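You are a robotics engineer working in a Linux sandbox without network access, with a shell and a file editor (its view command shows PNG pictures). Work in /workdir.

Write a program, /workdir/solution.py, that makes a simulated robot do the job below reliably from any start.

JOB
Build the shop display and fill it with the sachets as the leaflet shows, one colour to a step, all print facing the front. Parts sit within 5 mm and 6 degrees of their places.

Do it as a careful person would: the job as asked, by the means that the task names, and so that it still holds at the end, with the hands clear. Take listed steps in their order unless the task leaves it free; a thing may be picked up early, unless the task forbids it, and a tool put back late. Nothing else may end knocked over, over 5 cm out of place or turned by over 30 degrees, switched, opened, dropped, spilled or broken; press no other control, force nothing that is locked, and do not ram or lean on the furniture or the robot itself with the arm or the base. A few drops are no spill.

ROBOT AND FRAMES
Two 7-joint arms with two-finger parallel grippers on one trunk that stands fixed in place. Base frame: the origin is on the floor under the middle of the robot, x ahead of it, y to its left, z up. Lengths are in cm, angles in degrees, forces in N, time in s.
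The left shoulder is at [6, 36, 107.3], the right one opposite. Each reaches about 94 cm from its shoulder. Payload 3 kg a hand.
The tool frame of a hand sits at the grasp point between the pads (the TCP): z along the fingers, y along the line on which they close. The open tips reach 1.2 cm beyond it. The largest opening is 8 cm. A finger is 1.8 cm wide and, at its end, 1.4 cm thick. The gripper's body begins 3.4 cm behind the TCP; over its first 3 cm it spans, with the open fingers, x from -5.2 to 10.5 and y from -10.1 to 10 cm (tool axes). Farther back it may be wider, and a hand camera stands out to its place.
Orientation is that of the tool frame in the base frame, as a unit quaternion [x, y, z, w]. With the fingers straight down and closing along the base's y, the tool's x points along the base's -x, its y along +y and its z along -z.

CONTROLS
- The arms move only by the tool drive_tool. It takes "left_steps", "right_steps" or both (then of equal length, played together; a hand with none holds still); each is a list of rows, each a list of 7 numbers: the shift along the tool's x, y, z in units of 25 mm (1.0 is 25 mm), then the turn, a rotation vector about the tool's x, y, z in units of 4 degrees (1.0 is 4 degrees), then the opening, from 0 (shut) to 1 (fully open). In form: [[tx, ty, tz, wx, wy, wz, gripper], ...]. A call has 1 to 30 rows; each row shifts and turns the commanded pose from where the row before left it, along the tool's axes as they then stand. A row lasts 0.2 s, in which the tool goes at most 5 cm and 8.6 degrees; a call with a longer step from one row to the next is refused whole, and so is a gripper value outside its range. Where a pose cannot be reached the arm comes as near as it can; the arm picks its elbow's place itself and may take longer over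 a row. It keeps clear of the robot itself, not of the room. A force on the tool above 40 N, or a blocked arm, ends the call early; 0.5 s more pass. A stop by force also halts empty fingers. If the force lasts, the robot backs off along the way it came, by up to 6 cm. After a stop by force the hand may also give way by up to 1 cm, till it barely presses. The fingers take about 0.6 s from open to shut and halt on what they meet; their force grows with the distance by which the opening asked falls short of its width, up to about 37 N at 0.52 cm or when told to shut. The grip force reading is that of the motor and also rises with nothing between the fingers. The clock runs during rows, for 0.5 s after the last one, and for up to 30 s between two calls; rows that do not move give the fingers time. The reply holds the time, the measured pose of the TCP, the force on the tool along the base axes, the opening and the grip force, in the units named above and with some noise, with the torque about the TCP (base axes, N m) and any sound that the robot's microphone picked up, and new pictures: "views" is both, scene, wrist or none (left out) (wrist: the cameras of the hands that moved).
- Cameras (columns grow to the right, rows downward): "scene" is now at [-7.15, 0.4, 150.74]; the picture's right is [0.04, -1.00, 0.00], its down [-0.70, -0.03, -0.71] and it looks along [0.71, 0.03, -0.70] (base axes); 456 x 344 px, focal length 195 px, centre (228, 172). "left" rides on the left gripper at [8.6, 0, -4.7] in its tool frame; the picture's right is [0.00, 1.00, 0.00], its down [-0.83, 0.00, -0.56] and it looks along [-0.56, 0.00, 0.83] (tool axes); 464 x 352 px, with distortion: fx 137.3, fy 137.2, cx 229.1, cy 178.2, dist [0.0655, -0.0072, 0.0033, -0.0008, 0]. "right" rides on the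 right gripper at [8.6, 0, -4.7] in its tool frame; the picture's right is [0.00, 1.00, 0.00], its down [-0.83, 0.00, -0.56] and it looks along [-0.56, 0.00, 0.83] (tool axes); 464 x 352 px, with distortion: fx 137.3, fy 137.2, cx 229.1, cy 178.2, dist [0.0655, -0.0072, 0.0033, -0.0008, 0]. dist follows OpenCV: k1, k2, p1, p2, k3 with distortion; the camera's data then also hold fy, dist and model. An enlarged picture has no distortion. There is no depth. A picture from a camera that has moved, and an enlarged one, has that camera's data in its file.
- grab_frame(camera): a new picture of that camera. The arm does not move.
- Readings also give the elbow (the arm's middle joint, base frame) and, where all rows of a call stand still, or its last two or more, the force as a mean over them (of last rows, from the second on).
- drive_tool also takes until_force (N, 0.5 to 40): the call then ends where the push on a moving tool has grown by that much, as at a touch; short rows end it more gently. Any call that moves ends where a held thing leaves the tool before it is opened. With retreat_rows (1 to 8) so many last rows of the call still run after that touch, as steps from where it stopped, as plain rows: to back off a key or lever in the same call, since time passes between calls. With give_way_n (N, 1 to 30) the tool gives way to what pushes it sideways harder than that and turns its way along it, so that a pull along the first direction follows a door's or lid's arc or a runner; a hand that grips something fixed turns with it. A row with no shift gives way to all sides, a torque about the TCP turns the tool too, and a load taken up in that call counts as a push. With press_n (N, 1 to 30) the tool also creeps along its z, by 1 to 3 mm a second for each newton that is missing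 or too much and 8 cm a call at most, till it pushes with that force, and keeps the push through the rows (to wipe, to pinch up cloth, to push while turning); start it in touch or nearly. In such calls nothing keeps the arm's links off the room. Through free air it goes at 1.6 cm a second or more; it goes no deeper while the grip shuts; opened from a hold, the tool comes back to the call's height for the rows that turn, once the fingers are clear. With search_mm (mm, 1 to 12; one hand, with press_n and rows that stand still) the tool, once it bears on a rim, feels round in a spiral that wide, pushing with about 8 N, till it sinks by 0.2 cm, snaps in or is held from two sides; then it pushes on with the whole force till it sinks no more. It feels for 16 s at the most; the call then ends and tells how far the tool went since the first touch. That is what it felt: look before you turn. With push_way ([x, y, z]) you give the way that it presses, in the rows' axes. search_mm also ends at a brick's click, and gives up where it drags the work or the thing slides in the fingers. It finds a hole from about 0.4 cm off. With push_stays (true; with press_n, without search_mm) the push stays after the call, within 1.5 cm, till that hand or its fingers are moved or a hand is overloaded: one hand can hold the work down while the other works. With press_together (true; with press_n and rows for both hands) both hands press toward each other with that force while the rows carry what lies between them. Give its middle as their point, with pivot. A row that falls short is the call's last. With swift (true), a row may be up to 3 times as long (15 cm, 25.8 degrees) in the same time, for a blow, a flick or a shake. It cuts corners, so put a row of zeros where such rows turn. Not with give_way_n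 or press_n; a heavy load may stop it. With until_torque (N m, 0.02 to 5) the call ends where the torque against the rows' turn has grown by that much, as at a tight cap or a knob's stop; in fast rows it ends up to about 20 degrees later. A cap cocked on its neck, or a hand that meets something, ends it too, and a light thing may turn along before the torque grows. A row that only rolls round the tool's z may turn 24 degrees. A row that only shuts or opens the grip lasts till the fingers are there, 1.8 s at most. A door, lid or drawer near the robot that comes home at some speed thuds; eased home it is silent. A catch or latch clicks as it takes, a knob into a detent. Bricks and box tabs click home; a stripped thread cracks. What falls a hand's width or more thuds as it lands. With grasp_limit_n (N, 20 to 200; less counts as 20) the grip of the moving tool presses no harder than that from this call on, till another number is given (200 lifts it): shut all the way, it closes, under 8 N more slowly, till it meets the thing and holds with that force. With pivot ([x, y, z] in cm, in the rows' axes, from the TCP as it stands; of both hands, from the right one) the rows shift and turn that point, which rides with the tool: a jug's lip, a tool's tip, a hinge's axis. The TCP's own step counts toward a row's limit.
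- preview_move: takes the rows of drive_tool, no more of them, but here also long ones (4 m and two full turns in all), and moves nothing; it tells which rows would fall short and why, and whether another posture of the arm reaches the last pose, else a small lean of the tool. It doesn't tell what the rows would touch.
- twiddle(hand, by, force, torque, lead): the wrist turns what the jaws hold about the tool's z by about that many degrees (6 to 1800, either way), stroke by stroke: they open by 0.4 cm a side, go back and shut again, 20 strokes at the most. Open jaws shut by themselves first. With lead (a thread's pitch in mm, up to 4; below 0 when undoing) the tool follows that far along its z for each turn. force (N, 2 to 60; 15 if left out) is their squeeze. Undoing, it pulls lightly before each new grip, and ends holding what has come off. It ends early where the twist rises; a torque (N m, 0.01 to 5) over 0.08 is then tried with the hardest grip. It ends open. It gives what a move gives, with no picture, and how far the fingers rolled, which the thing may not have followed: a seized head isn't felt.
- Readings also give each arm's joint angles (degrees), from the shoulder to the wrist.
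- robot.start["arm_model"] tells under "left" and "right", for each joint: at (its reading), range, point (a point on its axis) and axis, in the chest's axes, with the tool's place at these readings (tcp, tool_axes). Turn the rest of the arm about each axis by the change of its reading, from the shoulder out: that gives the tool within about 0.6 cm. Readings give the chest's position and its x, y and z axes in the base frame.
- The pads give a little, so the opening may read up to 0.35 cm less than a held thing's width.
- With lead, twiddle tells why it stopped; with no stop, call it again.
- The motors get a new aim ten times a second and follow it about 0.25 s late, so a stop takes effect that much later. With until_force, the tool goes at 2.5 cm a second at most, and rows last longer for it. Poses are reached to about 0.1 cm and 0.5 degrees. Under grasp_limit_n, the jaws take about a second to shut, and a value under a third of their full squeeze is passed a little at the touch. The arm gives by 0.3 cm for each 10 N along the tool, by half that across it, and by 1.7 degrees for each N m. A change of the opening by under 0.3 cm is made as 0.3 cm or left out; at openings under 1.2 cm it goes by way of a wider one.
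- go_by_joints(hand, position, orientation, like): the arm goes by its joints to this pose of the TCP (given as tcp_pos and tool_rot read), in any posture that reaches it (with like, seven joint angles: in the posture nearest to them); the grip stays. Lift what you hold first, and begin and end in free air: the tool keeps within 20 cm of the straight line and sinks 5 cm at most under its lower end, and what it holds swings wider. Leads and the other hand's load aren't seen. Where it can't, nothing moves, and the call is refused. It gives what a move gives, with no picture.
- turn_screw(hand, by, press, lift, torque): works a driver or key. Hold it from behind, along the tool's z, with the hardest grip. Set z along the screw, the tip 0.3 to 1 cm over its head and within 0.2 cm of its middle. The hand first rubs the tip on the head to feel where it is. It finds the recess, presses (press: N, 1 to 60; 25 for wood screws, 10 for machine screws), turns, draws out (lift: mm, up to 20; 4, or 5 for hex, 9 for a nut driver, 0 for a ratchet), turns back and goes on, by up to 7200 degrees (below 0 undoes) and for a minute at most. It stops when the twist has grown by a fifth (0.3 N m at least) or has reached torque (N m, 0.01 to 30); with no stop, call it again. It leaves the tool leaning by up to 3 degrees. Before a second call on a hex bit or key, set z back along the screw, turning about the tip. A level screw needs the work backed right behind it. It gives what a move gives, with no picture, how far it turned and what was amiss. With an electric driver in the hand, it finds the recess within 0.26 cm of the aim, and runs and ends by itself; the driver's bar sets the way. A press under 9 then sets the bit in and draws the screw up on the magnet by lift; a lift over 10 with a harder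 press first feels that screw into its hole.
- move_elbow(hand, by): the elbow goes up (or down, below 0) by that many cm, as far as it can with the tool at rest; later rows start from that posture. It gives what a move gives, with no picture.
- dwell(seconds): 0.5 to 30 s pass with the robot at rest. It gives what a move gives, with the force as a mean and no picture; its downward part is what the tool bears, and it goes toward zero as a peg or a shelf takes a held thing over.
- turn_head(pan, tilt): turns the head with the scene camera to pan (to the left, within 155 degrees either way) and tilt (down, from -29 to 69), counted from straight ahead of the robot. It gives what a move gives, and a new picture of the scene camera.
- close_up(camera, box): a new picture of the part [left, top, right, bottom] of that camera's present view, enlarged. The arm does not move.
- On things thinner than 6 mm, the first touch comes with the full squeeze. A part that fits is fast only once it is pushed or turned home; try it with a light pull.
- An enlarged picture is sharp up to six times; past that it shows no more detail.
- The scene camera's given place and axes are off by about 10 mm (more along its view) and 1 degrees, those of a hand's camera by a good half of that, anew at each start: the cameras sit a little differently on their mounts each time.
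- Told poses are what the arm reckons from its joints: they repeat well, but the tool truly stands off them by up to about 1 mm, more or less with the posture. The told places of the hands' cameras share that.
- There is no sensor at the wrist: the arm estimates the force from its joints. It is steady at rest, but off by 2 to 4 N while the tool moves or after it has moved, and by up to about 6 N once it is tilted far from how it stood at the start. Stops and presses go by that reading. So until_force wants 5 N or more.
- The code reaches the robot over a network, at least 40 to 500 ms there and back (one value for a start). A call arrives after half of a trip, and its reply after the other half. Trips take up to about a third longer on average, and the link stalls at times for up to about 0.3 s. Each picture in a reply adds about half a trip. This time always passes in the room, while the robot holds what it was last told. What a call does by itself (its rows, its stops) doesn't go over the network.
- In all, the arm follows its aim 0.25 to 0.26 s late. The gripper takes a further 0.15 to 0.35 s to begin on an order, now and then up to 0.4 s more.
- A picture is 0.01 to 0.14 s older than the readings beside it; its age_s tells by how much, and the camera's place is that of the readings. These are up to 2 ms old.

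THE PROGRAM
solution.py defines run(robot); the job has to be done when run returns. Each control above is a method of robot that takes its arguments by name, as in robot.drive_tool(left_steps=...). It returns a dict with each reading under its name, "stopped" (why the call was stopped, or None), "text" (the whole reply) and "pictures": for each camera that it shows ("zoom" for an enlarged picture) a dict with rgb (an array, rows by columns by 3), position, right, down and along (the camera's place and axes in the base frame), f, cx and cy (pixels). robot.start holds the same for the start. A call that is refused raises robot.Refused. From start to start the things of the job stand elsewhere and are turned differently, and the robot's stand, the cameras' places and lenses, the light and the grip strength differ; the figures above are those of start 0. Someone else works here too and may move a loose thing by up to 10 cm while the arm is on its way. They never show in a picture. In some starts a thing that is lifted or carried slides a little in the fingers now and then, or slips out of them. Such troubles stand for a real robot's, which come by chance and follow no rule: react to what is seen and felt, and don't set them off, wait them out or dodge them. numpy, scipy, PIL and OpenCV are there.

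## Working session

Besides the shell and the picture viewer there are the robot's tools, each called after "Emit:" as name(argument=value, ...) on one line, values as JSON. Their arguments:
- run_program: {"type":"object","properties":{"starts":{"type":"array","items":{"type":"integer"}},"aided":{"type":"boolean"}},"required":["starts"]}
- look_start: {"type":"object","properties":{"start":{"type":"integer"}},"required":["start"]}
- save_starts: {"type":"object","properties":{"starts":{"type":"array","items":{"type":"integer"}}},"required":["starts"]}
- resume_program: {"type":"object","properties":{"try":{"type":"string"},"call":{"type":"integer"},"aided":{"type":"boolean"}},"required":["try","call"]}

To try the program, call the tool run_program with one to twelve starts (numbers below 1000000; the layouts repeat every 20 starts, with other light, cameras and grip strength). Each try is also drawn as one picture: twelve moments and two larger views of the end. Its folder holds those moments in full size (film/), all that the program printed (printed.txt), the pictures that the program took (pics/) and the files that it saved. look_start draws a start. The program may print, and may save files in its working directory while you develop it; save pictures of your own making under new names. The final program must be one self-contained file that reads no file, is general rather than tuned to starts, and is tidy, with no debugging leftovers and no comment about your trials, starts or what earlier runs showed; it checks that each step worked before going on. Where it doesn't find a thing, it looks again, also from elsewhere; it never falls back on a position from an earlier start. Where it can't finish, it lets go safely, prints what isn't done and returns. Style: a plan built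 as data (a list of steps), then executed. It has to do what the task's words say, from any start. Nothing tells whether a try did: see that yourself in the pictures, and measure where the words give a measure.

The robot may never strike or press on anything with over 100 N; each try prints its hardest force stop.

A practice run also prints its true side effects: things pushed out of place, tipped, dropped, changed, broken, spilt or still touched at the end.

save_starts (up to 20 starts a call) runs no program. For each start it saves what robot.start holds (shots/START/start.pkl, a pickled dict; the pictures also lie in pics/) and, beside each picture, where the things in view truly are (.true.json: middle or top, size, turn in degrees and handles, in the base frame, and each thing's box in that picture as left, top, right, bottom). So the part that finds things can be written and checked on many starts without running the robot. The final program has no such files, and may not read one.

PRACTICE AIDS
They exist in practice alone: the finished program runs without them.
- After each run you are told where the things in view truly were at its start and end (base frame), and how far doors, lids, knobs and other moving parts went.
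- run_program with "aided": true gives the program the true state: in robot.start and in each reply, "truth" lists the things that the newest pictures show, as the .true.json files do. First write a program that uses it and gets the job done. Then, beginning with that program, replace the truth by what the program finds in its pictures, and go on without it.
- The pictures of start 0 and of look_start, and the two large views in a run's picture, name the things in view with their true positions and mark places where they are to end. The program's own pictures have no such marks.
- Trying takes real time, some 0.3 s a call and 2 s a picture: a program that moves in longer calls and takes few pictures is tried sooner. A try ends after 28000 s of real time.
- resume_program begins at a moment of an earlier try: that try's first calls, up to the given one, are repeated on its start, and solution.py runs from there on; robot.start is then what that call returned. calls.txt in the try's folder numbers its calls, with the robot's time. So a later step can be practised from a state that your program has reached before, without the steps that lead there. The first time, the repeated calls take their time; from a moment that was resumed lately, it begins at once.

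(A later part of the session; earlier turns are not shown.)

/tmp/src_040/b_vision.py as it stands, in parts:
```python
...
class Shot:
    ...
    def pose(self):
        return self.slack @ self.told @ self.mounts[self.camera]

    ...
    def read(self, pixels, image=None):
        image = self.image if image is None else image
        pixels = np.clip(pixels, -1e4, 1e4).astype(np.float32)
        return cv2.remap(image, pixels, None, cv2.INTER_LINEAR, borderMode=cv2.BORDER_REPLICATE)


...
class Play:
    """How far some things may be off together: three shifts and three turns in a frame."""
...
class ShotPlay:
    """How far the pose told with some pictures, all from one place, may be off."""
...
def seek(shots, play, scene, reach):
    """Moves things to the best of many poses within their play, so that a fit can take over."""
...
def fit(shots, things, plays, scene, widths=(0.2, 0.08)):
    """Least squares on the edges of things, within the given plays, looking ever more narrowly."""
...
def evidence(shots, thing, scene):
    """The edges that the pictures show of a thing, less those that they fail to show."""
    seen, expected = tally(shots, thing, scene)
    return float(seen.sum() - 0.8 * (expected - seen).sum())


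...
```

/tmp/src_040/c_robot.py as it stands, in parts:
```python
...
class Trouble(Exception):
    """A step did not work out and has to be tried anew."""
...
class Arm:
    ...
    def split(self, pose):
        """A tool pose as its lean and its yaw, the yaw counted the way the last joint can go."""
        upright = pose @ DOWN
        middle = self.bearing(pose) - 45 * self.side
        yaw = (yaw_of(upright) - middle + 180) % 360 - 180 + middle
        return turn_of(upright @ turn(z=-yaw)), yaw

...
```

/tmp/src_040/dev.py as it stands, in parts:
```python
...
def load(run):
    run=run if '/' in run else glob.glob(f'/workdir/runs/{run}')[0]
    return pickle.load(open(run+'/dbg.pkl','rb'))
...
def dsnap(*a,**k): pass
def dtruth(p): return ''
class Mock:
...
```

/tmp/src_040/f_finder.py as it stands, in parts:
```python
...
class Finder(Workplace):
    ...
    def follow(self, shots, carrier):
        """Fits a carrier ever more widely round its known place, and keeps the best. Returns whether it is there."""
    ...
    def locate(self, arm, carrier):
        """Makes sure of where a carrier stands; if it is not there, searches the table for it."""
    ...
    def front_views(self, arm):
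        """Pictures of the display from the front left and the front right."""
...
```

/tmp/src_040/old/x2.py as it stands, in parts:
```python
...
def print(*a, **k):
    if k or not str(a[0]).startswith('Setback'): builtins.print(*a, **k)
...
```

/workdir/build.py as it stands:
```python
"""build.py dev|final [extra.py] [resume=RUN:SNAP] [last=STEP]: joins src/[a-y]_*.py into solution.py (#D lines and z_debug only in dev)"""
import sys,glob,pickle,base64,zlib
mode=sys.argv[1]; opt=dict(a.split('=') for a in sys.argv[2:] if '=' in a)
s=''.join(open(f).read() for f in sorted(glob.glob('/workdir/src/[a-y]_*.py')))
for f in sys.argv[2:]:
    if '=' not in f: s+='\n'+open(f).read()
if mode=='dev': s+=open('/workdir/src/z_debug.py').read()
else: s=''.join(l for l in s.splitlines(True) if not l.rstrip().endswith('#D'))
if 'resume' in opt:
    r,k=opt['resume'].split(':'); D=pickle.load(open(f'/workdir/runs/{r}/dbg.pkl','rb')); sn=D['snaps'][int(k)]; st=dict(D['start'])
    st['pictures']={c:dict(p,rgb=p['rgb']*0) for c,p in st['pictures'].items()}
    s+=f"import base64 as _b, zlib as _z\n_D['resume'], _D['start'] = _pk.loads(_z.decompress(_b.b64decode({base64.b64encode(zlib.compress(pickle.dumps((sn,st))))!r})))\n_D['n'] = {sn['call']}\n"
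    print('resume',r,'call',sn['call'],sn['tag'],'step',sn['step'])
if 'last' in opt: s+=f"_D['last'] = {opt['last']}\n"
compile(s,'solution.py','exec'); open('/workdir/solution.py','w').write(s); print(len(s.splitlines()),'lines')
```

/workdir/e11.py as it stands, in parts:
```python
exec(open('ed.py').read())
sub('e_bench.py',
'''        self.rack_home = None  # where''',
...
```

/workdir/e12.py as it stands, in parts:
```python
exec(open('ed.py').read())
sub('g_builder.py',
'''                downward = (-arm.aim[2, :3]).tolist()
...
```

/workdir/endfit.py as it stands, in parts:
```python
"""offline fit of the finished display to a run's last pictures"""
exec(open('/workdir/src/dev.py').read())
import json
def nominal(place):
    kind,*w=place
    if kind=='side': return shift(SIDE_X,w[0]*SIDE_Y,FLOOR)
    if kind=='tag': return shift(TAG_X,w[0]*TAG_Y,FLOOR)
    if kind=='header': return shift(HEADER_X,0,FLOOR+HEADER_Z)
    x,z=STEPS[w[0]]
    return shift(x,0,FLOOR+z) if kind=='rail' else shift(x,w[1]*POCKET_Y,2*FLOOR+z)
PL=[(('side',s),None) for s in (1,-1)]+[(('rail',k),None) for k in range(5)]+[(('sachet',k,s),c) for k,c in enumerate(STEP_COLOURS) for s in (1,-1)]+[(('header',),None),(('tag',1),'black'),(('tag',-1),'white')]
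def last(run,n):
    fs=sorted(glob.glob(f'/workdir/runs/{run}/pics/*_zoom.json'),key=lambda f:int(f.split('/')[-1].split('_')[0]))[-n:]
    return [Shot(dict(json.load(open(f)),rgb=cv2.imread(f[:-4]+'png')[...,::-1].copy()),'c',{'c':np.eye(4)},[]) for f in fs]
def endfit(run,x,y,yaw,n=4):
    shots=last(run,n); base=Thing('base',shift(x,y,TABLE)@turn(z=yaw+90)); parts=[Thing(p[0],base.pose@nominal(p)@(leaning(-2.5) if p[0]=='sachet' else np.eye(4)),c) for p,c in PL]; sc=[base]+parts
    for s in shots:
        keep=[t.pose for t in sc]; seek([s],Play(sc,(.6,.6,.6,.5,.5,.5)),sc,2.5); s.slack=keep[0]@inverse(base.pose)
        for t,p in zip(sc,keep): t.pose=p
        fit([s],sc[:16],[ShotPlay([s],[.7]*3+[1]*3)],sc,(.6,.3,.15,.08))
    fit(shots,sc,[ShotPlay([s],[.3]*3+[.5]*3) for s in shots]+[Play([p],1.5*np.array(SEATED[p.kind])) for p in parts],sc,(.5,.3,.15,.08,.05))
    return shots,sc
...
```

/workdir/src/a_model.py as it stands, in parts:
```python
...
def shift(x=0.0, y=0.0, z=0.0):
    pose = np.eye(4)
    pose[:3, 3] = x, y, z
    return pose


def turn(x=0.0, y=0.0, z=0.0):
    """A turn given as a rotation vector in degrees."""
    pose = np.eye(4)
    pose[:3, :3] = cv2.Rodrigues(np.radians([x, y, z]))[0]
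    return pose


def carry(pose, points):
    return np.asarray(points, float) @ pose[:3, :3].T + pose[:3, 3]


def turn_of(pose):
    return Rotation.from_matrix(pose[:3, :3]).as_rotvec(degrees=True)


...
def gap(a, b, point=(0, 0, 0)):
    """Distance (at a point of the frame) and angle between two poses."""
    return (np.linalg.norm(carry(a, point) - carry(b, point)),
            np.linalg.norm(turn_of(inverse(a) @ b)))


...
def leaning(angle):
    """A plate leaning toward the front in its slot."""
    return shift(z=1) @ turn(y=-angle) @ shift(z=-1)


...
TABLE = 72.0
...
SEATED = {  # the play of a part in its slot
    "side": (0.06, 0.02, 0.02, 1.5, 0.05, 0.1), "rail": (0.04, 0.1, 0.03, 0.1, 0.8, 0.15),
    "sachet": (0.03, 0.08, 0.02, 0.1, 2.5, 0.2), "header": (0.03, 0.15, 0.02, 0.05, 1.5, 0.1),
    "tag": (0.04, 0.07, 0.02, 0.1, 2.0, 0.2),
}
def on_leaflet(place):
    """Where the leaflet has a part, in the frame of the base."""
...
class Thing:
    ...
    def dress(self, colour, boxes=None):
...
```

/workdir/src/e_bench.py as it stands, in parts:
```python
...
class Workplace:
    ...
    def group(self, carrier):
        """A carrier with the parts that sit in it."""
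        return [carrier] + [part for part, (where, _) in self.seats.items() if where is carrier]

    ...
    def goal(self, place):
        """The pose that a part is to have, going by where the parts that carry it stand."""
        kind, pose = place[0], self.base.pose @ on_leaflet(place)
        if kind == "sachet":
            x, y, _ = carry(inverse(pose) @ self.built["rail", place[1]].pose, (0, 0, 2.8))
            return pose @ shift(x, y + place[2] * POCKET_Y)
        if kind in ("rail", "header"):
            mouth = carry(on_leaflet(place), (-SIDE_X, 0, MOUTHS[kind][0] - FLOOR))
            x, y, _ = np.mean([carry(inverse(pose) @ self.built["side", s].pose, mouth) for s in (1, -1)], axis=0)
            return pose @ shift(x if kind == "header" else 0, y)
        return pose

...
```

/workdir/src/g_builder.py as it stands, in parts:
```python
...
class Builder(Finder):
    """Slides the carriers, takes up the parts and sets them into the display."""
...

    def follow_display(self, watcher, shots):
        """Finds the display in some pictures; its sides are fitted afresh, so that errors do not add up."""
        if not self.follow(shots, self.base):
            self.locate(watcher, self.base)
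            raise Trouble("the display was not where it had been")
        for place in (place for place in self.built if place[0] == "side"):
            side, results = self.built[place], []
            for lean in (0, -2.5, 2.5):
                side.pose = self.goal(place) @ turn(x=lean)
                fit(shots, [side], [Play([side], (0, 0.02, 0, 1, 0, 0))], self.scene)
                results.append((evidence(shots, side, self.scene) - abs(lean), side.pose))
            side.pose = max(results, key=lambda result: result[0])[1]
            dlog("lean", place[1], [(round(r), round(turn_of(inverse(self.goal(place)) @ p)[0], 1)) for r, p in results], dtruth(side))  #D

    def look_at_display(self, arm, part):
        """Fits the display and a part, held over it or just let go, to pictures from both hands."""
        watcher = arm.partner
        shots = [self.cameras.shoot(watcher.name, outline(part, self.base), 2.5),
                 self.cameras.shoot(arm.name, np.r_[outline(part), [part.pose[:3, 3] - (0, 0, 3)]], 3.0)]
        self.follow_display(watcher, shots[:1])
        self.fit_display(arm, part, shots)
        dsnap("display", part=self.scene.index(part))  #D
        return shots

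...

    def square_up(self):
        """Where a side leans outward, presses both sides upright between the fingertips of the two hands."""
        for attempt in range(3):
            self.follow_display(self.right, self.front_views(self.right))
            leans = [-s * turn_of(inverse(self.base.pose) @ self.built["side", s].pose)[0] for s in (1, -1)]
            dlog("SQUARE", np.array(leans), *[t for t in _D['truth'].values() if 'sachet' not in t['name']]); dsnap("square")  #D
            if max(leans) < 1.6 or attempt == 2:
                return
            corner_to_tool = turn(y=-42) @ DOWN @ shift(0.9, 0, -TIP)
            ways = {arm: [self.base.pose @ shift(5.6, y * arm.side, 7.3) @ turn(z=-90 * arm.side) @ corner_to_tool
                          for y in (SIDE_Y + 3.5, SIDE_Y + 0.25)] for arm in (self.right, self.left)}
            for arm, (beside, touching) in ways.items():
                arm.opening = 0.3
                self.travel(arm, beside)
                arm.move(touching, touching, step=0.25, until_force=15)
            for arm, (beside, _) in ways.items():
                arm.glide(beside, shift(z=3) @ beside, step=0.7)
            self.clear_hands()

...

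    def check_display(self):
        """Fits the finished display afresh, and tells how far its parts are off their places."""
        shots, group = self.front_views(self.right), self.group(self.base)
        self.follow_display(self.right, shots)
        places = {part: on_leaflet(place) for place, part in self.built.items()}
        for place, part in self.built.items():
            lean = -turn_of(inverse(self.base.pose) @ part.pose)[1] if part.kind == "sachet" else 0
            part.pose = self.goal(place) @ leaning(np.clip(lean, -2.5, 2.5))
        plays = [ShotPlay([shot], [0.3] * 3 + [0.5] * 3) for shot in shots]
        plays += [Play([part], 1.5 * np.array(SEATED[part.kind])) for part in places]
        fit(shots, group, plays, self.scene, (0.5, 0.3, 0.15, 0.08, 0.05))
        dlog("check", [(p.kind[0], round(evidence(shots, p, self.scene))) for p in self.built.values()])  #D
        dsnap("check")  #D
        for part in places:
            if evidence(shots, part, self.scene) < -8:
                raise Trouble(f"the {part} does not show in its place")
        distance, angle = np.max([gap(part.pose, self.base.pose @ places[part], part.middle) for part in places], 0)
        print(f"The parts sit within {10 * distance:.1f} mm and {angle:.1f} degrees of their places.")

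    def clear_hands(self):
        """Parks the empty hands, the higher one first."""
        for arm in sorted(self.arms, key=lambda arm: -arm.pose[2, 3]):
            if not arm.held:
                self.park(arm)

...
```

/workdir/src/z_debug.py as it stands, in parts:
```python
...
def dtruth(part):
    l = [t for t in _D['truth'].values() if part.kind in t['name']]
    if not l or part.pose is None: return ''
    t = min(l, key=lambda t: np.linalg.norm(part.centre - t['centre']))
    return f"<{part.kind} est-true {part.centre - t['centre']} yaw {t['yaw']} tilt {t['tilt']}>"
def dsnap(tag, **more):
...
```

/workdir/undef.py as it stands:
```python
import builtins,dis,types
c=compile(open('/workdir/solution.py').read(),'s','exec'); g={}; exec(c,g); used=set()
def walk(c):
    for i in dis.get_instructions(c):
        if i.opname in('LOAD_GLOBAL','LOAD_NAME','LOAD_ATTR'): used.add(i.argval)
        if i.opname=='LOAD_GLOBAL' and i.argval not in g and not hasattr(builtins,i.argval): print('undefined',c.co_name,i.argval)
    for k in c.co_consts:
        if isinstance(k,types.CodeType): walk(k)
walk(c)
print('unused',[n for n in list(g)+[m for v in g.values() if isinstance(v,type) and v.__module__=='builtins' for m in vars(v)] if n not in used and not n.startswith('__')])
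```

```bash
cd /workdir && for f in runs/03[36]_*/log.txt runs/041*/log.txt; do echo $f; awk '/STEP.*set in the header/,/STEP.*slide the rack/' $f | grep -E "inhand|entry|follow base" | sed -E 's/.*(follow base).*<base est-true ([^]]*\]).*/F\2/; s/.*inhand [^<]*//; s/ yaw[^>]*>//g; s/est-true //g; s/.*entry header ([^ ]+ [^ ]+ [^ ]+).*/-> \1;/' | tr '\n' ' ' | tr -s ' ' | cut -c1-420; echo; done; cat > /tmp/e.py <<'EOF'
def sub(f,*pairs):
    p='/workdir/src/'+f; s=open(p).read()
    for a,b in zip(pairs[::2],pairs[1::2]):
        assert s.count(a)==1,(f,a,s.count(a)); s=s.replace(a,b)
    open(p,'w').write(s)
sub('e_bench.py','''        if kind in ("rail", "header"):
''','''        if kind in ("rail", "header"):  # off its place only as far as both of its notches are
''','''            x, y, _ = np.mean([carry(inverse(pose) @ self.built["side", s].pose, mouth) for s in (1, -1)], axis=0)
            return pose @ shift(x if kind == "header" else 0, y)
''','''            offsets = [carry(inverse(pose) @ self.built["side", s].pose, mouth)[:2] for s in (1, -1)]
            return pose @ shift(*np.median([(0, 0), *offsets], axis=0))
''')
p='/workdir/src/g_builder.py'; s=open(p).read()
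a=s.index('    def follow_display'); b=s.index('    def look_at_display')
s=s[:a]+'''    def follow_display(self, watcher, shots):
        """Finds the display in some pictures; its sides start from their slots, so that errors do not add up."""
        for place, side in self.built.items():
            if side.kind == "side":
                side.pose = self.goal(place) @ turn(x=turn_of(inverse(self.base.pose) @ side.pose)[0] / 2)
        if not self.follow(shots, self.base):
            self.locate(watcher, self.base)
            raise Trouble("the display was not where it had been")

'''+s[b:]
open(p,'w').write(s)
sub('g_builder.py','''    def square_up(self):''','''    def outward_lean(self, shots, place):
        """Fits a side from several leans, and returns the one that the pictures show best."""
        side, results = self.built[place], []
        for lean in (0, -2.5, 2.5):
            side.pose = self.goal(place) @ turn(x=lean)
            fit(shots, [side], [Play([side], SEATED["side"])], self.scene)
            results.append((evidence(shots, side, self.scene) - abs(lean), side.pose))
        side.pose = max(results, key=lambda result: result[0])[1]
        dlog("lean", place[1], [(round(r), round(turn_of(inverse(self.goal(place)) @ p)[0], 1)) for r, p in results], dtruth(side))  #D
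        return -place[1] * turn_of(inverse(self.base.pose) @ side.pose)[0]

    def square_up(self):''','''            self.follow_display(self.right, self.front_views(self.right))
            leans = [-s * turn_of(inverse(self.base.pose) @ self.built["side", s].pose)[0] for s in (1, -1)]
            dlog("SQUARE", np.array(leans), *[t for t in _D['truth'].values() if 'sachet' not in t['name']]); dsnap("square")  #D
''','''            shots = self.view_display()
            leans = [self.outward_lean(shots, ("side", side)) for side in (1, -1)]
            dlog("SQUARE", np.array(leans)); dsnap("square")  #D
''')
s=open(p).read()
a=s.index('    def check_display'); b=s.index('    def clear_hands')
s=s[:a]+'''    def view_display(self):
        """Fits the whole display afresh to pictures from the front, and returns these."""
        shots = self.front_views(self.right)
        self.follow_display(self.right, shots)
        for place, part in self.built.items():
            lean = -turn_of(inverse(self.base.pose) @ part.pose)[1] if part.kind == "sachet" else 0
            part.pose = self.goal(place) @ leaning(np.clip(lean, -2.5, 2.5))
        plays = [ShotPlay([shot], [0.3] * 3 + [0.5] * 3) for shot in shots]
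        plays += [Play([part], 1.5 * np.array(SEATED[part.kind])) for part in self.built.values()]
        fit(shots, self.group(self.base), plays, self.scene, (0.5, 0.3, 0.15, 0.08, 0.05))
        return shots

    def check_display(self):
        """Makes sure that every part shows in the display, and tells how far they are off their places."""
        shots, offsets = self.view_display(), []
        dlog("check", [(p.kind[0], round(evidence(shots, p, self.scene))) for p in self.built.values()])  #D
        dsnap("check")  #D
        for place, part in self.built.items():
            if evidence(shots, part, self.scene) < -8:
                raise Trouble(f"the {part} does not show in its place")
            offsets.append(gap(part.pose, self.base.pose @ on_leaflet(place), part.middle))
        distance, angle = np.max(offsets, axis=0)
        print(f"The parts sit within {10 * distance:.1f} mm and {angle:.1f} degrees of their places.")

'''+s[b:]
open(p,'w').write(s)
EOF
python3 /tmp/e.py; cat > /tmp/d.py <<'EOF'
src=open('/workdir/endfit.py').read().split("if __name__")[0]; exec(src)
def dlog(*a):
    if a[0]=='lean': print('  ',*a[1:3],end='')
np.set_printoptions(legacy='1.25')
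for a in sys.argv[1:]:
    r,*v=a.split(','); x,y,yaw=map(float,v); shots=last(r,2)
    j=Builder(Mock(pickle.load(open('/workdir/shots/0/start.pkl','rb')))); j.seats={}
    j.base.pose=shift(x,y,TABLE)@turn(z=yaw+90); free=list(j.parts)
    for t in (j.rack,j.tray): t.pose=None
    for p,c in PL:
        t=next(t for t in free if t.kind==p[0]); free.remove(t); t.dress(c); t.pose=j.base.pose@on_leaflet(p)@(leaning(-2.5) if p[0]=='sachet' else np.eye(4)); j.built[p]=t; j.seats[t]=j.base,on_leaflet(p)
        assert np.allclose(on_leaflet(p),nominal(p))
    sc=j.group(j.base)
    for s in shots:
        keep=[t.pose for t in sc]; seek([s],Play(sc,(.6,.6,.6,.5,.5,.5)),sc,2.5); s.slack=keep[0]@inverse(j.base.pose)
        for t,p in zip(sc,keep): t.pose=p
    j.front_views=lambda arm: shots
    print(r,end=' '); j.check_display(); print(np.array([j.outward_lean(shots,('side',s)) for s in (1,-1)]), 'rail y', np.array([(inverse(j.base.pose)@j.built['rail',k].pose)[1,3] for k in range(5)]))
EOF
export OMP_NUM_THREADS=1; time (python3 /tmp/d.py 043_start504,56,-3.1,-86 043_start501,60.7,2.3,-86 043_start519,56.4,-2.2,-87 043_start515,54.6,-4.1,-88 > /tmp/d1.txt & python3 /tmp/d.py 043_start509,57.6,3.1,-86 040_start413,60.7,3.1,-95 043_start514,57.9,8.1,-96 043_start512,56.7,-7.4,-87; wait; cat /tmp/d1.txt)
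```

```text
runs/033_start200/log.txt
F[-0.15 -0.01 0. ] <base [-0.04 0.03 0. ] -> 0 True 1.4; F[-0.04 0.03 0. ] 

runs/033_start205/log.txt
F[-0.03 0.01 0. ] <base [ 0.04 -0.02 0. ] -> 0 True 1.32; F[ 0.04 -0.02 0. ] 

runs/033_start206/log.txt
F[-0.11 0.08 0. ] <base [-0.14 0.01 0. ] -> 0 True 1.31; F[-0.14 0.01 0. ] 

runs/033_start210/log.txt
F[-0.17 0. 0. ] <base [-0.19 0. 0. ] -> 0 True 1.3; F[-0.19 0. 0. ] 

runs/033_start213/log.txt
F[-0.14 -0.05 0. ] <base [-0.02 -0.06 0. ] -> 0 True 1.36; F[-0.02 -0.06 0. ] 

runs/033_start214/log.txt

runs/033_start217/log.txt
F[-0.13 -0.03 0. ] <base [-0.01 -0.04 0. ] -> 0 False 2.84; F[-0.01 -0.04 0. ] <base [ 0. -0.12 0. ] -> 0.12 True 1.37; F[ 0. -0.12 0. ] 

runs/033_start218/log.txt
F[-0.13 0.02 0. ] <base [0.01 0. 0. ] -> 0 True 1.27; F[0.01 0. 0. ] 

runs/036_start301/log.txt
F[-0.17 0.08 0. ] <base [-0.26 0.04 0. ] -> 0 True 1.39; F[-0.26 0.04 0. ] 

runs/036_start303/log.txt
F[-0.1 0.02 0. ] <base [-0.04 0.03 0. ] -> 0 True 1.3; F[-0.04 0.03 0. ] 

runs/036_start306/log.txt
F[-0.04 0.02 0. ] <base [0.1 0.05 0. ] -> 0 True 1.31; F[0.1 0.05 0. ] 

runs/036_start309/log.txt
F[-0.07 0.01 0. ] <base [-0. 0.03 0. ] -> 0 True 1.35; F[-0. 0.03 0. ] 

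runs/036_start319/log.txt
F[-0.06 0.01 0. ] <base [-0.04 0.03 0. ] -> 0 False 2.58; F[-0.04 0.03 0. ] <base [-0.08 -0.05 0. ] -> 0.12 False 3.4; F[-0.08 -0.05 0. ] <base [-0.05 -0.06 0. ] -> 0.2 True 1.36; F[-0.05 -0.06 0. ] 

runs/041_start410/log.txt
F[-0.18 0.01 0. ] <base [-0.2 0. 0. ] -> 0 False 2.56; F[-0.2 0. 0. ] <base [-0.2 0.07 0. ] -> 0.12 True 1.43; F[-0.2 0.07 0. ] 

043_start509 The parts sit within 2.9 mm and 2.6 degrees of their places.
   1 [(25, -0.3), (23, -0.5), (22, -0.2)]   -1 [(30, 2.5), (-10, -2.3), (27, 2.6)][0.34 2.52] rail y [ 0.    0.02  0.01  0.01 -0.03]
040_start413 The parts sit within 3.1 mm and 3.8 degrees of their places.
   1 [(23, -2.0), (20, -2.2), (-4, 2.2)]   -1 [(20, -0.2), (18, -0.5), (19, -0.1)][ 2.05 -0.22] rail y [-0.01 -0.04 -0.01 -0.03 -0.04]
043_start514 The parts sit within 3.0 mm and 3.5 degrees of their places.
   1 [(26, 0.1), (24, 0.0), (22, 0.2)]   -1 [(29, 0.7), (25, 0.5), (28, 0.8)][-0.11  0.71] rail y [ 0.05 -0.17 -0.1  -0.05 -0.09]
043_start512 The parts sit within 3.5 mm and 4.2 degrees of their places.
   1 [(27, 0.1), (25, -0.0), (24, 0.2)]   -1 [(25, 0.4), (21, 0.2), (23, 0.5)][-0.08  0.35] rail y [-0.03 -0.02 -0.1   0.02 -0.04]
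043_start504 The parts sit within 3.3 mm and 3.3 degrees of their places.
   1 [(23, -2.1), (20, -2.3), (-5, 2.4)]   -1 [(31, 1.1), (3, -1.4), (27, 1.3)][2.09 1.11] rail y [ 0.06 -0.   -0.02 -0.09 -0.14]
043_start501 The parts sit within 2.5 mm and 2.7 degrees of their places.
   1 [(21, -0.2), (19, -0.4), (19, -0.1)]   -1 [(20, 0.2), (18, 0.0), (19, 0.4)][0.21 0.21] rail y [-0.07 -0.09 -0.09 -0.07 -0.02]
043_start519 The parts sit within 2.4 mm and 2.9 degrees of their places.
   1 [(27, -0.2), (26, -0.4), (25, -0.1)]   -1 [(29, 1.1), (-3, -1.2), (27, 1.2)][0.24 1.13] rail y [-0.04 -0.03 -0.08 -0.03 -0.08]
043_start515 The parts sit within 3.1 mm and 3.8 degrees of their places.
   1 [(25, -0.1), (22, -0.2), (22, -0.0)]   -1 [(26, 0.5), (25, 0.4), (24, 0.6)][0.13 0.53] rail y [-0.   -0.08 -0.09  0.04  0.03]
real	0m19.176s
user	0m34.730s
sys	0m0.426s
```

```bash
cd /workdir && ls src && wc -l src/*.py && python3 build.py dev && python3 undef.py; diff -r /tmp/src_040 src | head -400
```

```text
a_model.py
b_vision.py
b_where.py
c_robot.py
d_grips.py
dev.py
e_bench.py
f_finder.py
g_builder.py
h_plan.py
he0.pkl
he1.pkl
old
z_debug.py
   226 src/a_model.py
   297 src/b_vision.py
    97 src/b_where.py
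   235 src/c_robot.py
   107 src/d_grips.py
    73 src/dev.py
   144 src/e_bench.py
   318 src/f_finder.py
   649 src/g_builder.py
    44 src/h_plan.py
    67 src/z_debug.py
  2257 total
2184 lines
unused []
diff -r /tmp/src_040/a_model.py src/a_model.py
99a100,110
> def on_leaflet(place):
>     """Where the leaflet has a part, in the frame of the base."""
>     kind, *where = place
>     if kind == "side":
>         return shift(SIDE_X, where[0] * SIDE_Y, FLOOR)
>     if kind == "tag":
>         return shift(TAG_X, where[0] * TAG_Y, FLOOR)
>     x, z = STEPS[where[0]] if where else (HEADER_X, HEADER_Z)
>     return shift(x, where[1] * POCKET_Y, 2 * FLOOR + z) if kind == "sachet" else shift(x, 0, FLOOR + z)
> 
> 
diff -r /tmp/src_040/d_grips.py src/d_grips.py
97c97
< def way_into_slot(kind, wiggle, sign):
---
> def way_into_slot(kind, wiggle, across):
99,103c99,103
<     feel, back = [wiggle, -wiggle] if wiggle else [], -0.1 - wiggle / 2
<     way = [(0.25, -0.3, 0.7), (0.25, 0.15, 0.7), *[(0.25, 0.2, 0.7, each) for each in feel], (0.25, 0.4, 0.7)]
<     if kind == "rail" and wiggle:  # it turns between the fingers, and bears on the rim only while the hand sinks
<         sweep = sign * (0.18 + wiggle / 2)
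<         way += [(-0.1, 0.4, 0.7, 0, sweep), (-0.1, 0.45, 0.4, 0, sweep), (-0.1, 0.8, 0, 0, -sweep), (0, 0.8, 0)]
---
>     feel = [wiggle, -wiggle] if wiggle else []
>     back = -0.1 - wiggle / (6 if kind in ("rail", "header") else 2)  # a side that is pushed far stays aslant
>     way = [(0.25, -0.3, 0.7), (0.25, 0.15, 0.7), *[(0.25, 0.2, 0.7, each) for each in feel]]
>     if kind == "rail":  # it turns in the fingers sooner than it bears on the rim, so its end is set down anew instead
>         way += [(0.25, 0.45, 0.9), (back, 0.45, 0.9, 0, across), (back, 0.85, 0, 0, across), (0, 0.85, 0)]
105c105
<         way += [(back, 0.4, 0.7), (back, 0.45, 0.3), *[(back, 0.45, 0.2, 0, each) for each in feel],
---
>         way += [(0.25, 0.4, 0.7), (back, 0.4, 0.7), (back, 0.45, 0.3), *[(back, 0.45, 0.2, 0, each) for each in feel],
diff -r /tmp/src_040/e_bench.py src/e_bench.py
49,54c49
<         kind, *where = place
<         if kind == "side":
<             return self.base.pose @ shift(SIDE_X, where[0] * SIDE_Y, FLOOR)
<         if kind == "tag":
<             return self.base.pose @ shift(TAG_X, where[0] * TAG_Y, FLOOR)
<         on_base = inverse(self.base.pose)
---
>         kind, pose = place[0], self.base.pose @ on_leaflet(place)
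56,61c51,57
<             x, y, _ = carry(on_base @ self.built["rail", where[0]].pose, (0, 0, 2.8))
<             return self.base.pose @ shift(x, y + where[1] * POCKET_Y, 2 * FLOOR + STEPS[where[0]][1])
<         x, z = STEPS[where[0]] if kind == "rail" else (HEADER_X, HEADER_Z)
<         mouths = [carry(on_base @ self.built["side", s].pose, (x - SIDE_X, 0, z + MOUTHS[kind][0])) for s in (1, -1)]
<         x, y, _ = np.mean(mouths, axis=0)
<         return self.base.pose @ shift(x, y, FLOOR + z)
---
>             x, y, _ = carry(inverse(pose) @ self.built["rail", place[1]].pose, (0, 0, 2.8))
>             return pose @ shift(x, y + place[2] * POCKET_Y)
>         if kind in ("rail", "header"):  # off its place only as far as both of its notches are
>             mouth = carry(on_leaflet(place), (-SIDE_X, 0, MOUTHS[kind][0] - FLOOR))
>             offsets = [carry(inverse(pose) @ self.built["side", s].pose, mouth)[:2] for s in (1, -1)]
>             return pose @ shift(*np.median([(0, 0), *offsets], axis=0))
>         return pose
diff -r /tmp/src_040/g_builder.py src/g_builder.py
413a414,422
>     def follow_display(self, watcher, shots):
>         """Finds the display in some pictures; its sides start from their slots, so that errors do not add up."""
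>         for place, side in self.built.items():
>             if side.kind == "side":
>                 side.pose = self.goal(place) @ turn(x=turn_of(inverse(self.base.pose) @ side.pose)[0] / 2)
>         if not self.follow(shots, self.base):
>             self.locate(watcher, self.base)
>             raise Trouble("the display was not where it had been")
> 
419,421c428
<         if not self.follow(shots[:1], self.base):
<             self.locate(watcher, self.base)
<             raise Trouble("the display was not where it had been")
---
>         self.follow_display(watcher, shots[:1])
452c459
<         for wiggle, sign in zip((0, 0.12, 0.2, 0.3, 0.4), itertools.cycle((1, -1))):
---
>         for wiggle, across in ((0, 0), (0.12, -0.15), (0.2, 0.15), (0.3, -0.3), (0.4, 0.3)):
456c463
<             way = [goal @ pose @ to_tool for pose in way_into_slot(part.kind, wiggle, sign)]
---
>             way = [goal @ pose @ to_tool for pose in way_into_slot(part.kind, wiggle, across)]
504a512,541
>     def outward_lean(self, shots, place):
>         """Fits a side from several leans, and returns the one that the pictures show best."""
>         side, results = self.built[place], []
>         for lean in (0, -2.5, 2.5):
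>             side.pose = self.goal(place) @ turn(x=lean)
>             fit(shots, [side], [Play([side], SEATED["side"])], self.scene)
>             results.append((evidence(shots, side, self.scene) - abs(lean), side.pose))
>         side.pose = max(results, key=lambda result: result[0])[1]
>         dlog("lean", place[1], [(round(r), round(turn_of(inverse(self.goal(place)) @ p)[0], 1)) for r, p in results], dtruth(side))  #D
>         return -place[1] * turn_of(inverse(self.base.pose) @ side.pose)[0]
> 
>     def square_up(self):
>         """Where a side leans outward, presses both sides upright between the fingertips of the two hands."""
>         for attempt in range(3):
>             shots = self.view_display()
>             leans = [self.outward_lean(shots, ("side", side)) for side in (1, -1)]
>             dlog("SQUARE", np.array(leans)); dsnap("square")  #D
>             if max(leans) < 1.6 or attempt == 2:
>                 return
>             corner_to_tool = turn(y=-42) @ DOWN @ shift(0.9, 0, -TIP)
>             ways = {arm: [self.base.pose @ shift(5.6, y * arm.side, 7.3) @ turn(z=-90 * arm.side) @ corner_to_tool
>                           for y in (SIDE_Y + 3.5, SIDE_Y + 0.25)] for arm in (self.right, self.left)}
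>             for arm, (beside, touching) in ways.items():
>                 arm.opening = 0.3
>                 self.travel(arm, beside)
>                 arm.move(touching, touching, step=0.25, until_force=15)
>             for arm, (beside, _) in ways.items():
>                 arm.glide(beside, shift(z=3) @ beside, step=0.7)
>             self.clear_hands()
> 
559,565c596,599
<     def check_display(self):
<         """Fits the finished display afresh, and tells how far its parts are off their places."""
<         shots, group = self.front_views(self.right), self.group(self.base)
<         if not self.follow(shots, self.base):
<             self.locate(self.right, self.base)
<             raise Trouble("the display was not where it had been")
<         places = {}
---
>     def view_display(self):
>         """Fits the whole display afresh to pictures from the front, and returns these."""
>         shots = self.front_views(self.right)
>         self.follow_display(self.right, shots)
568,569c602
<             places[part] = self.goal(place)
<             part.pose = places[part] @ leaning(np.clip(lean, -2.5, 2.5))
---
>             part.pose = self.goal(place) @ leaning(np.clip(lean, -2.5, 2.5))
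571,572c604,610
<         plays += [Play([part], 1.5 * np.array(SEATED[part.kind])) for part in places]
<         fit(shots, group, plays, self.scene, (0.5, 0.3, 0.15, 0.08, 0.05))
---
>         plays += [Play([part], 1.5 * np.array(SEATED[part.kind])) for part in self.built.values()]
>         fit(shots, self.group(self.base), plays, self.scene, (0.5, 0.3, 0.15, 0.08, 0.05))
>         return shots
> 
>     def check_display(self):
>         """Makes sure that every part shows in the display, and tells how far they are off their places."""
>         shots, offsets = self.view_display(), []
575c613
<         for part in places:
---
>         for place, part in self.built.items():
578c616,617
<         distance, angle = np.max([gap(part.pose, place, part.middle) for part, place in places.items()], axis=0)
---
>             offsets.append(gap(part.pose, self.base.pose @ on_leaflet(place), part.middle))
>         distance, angle = np.max(offsets, axis=0)
diff -r /tmp/src_040/h_plan.py src/h_plan.py
25a26
>     ("square up the sides", Builder.square_up, ()),
```

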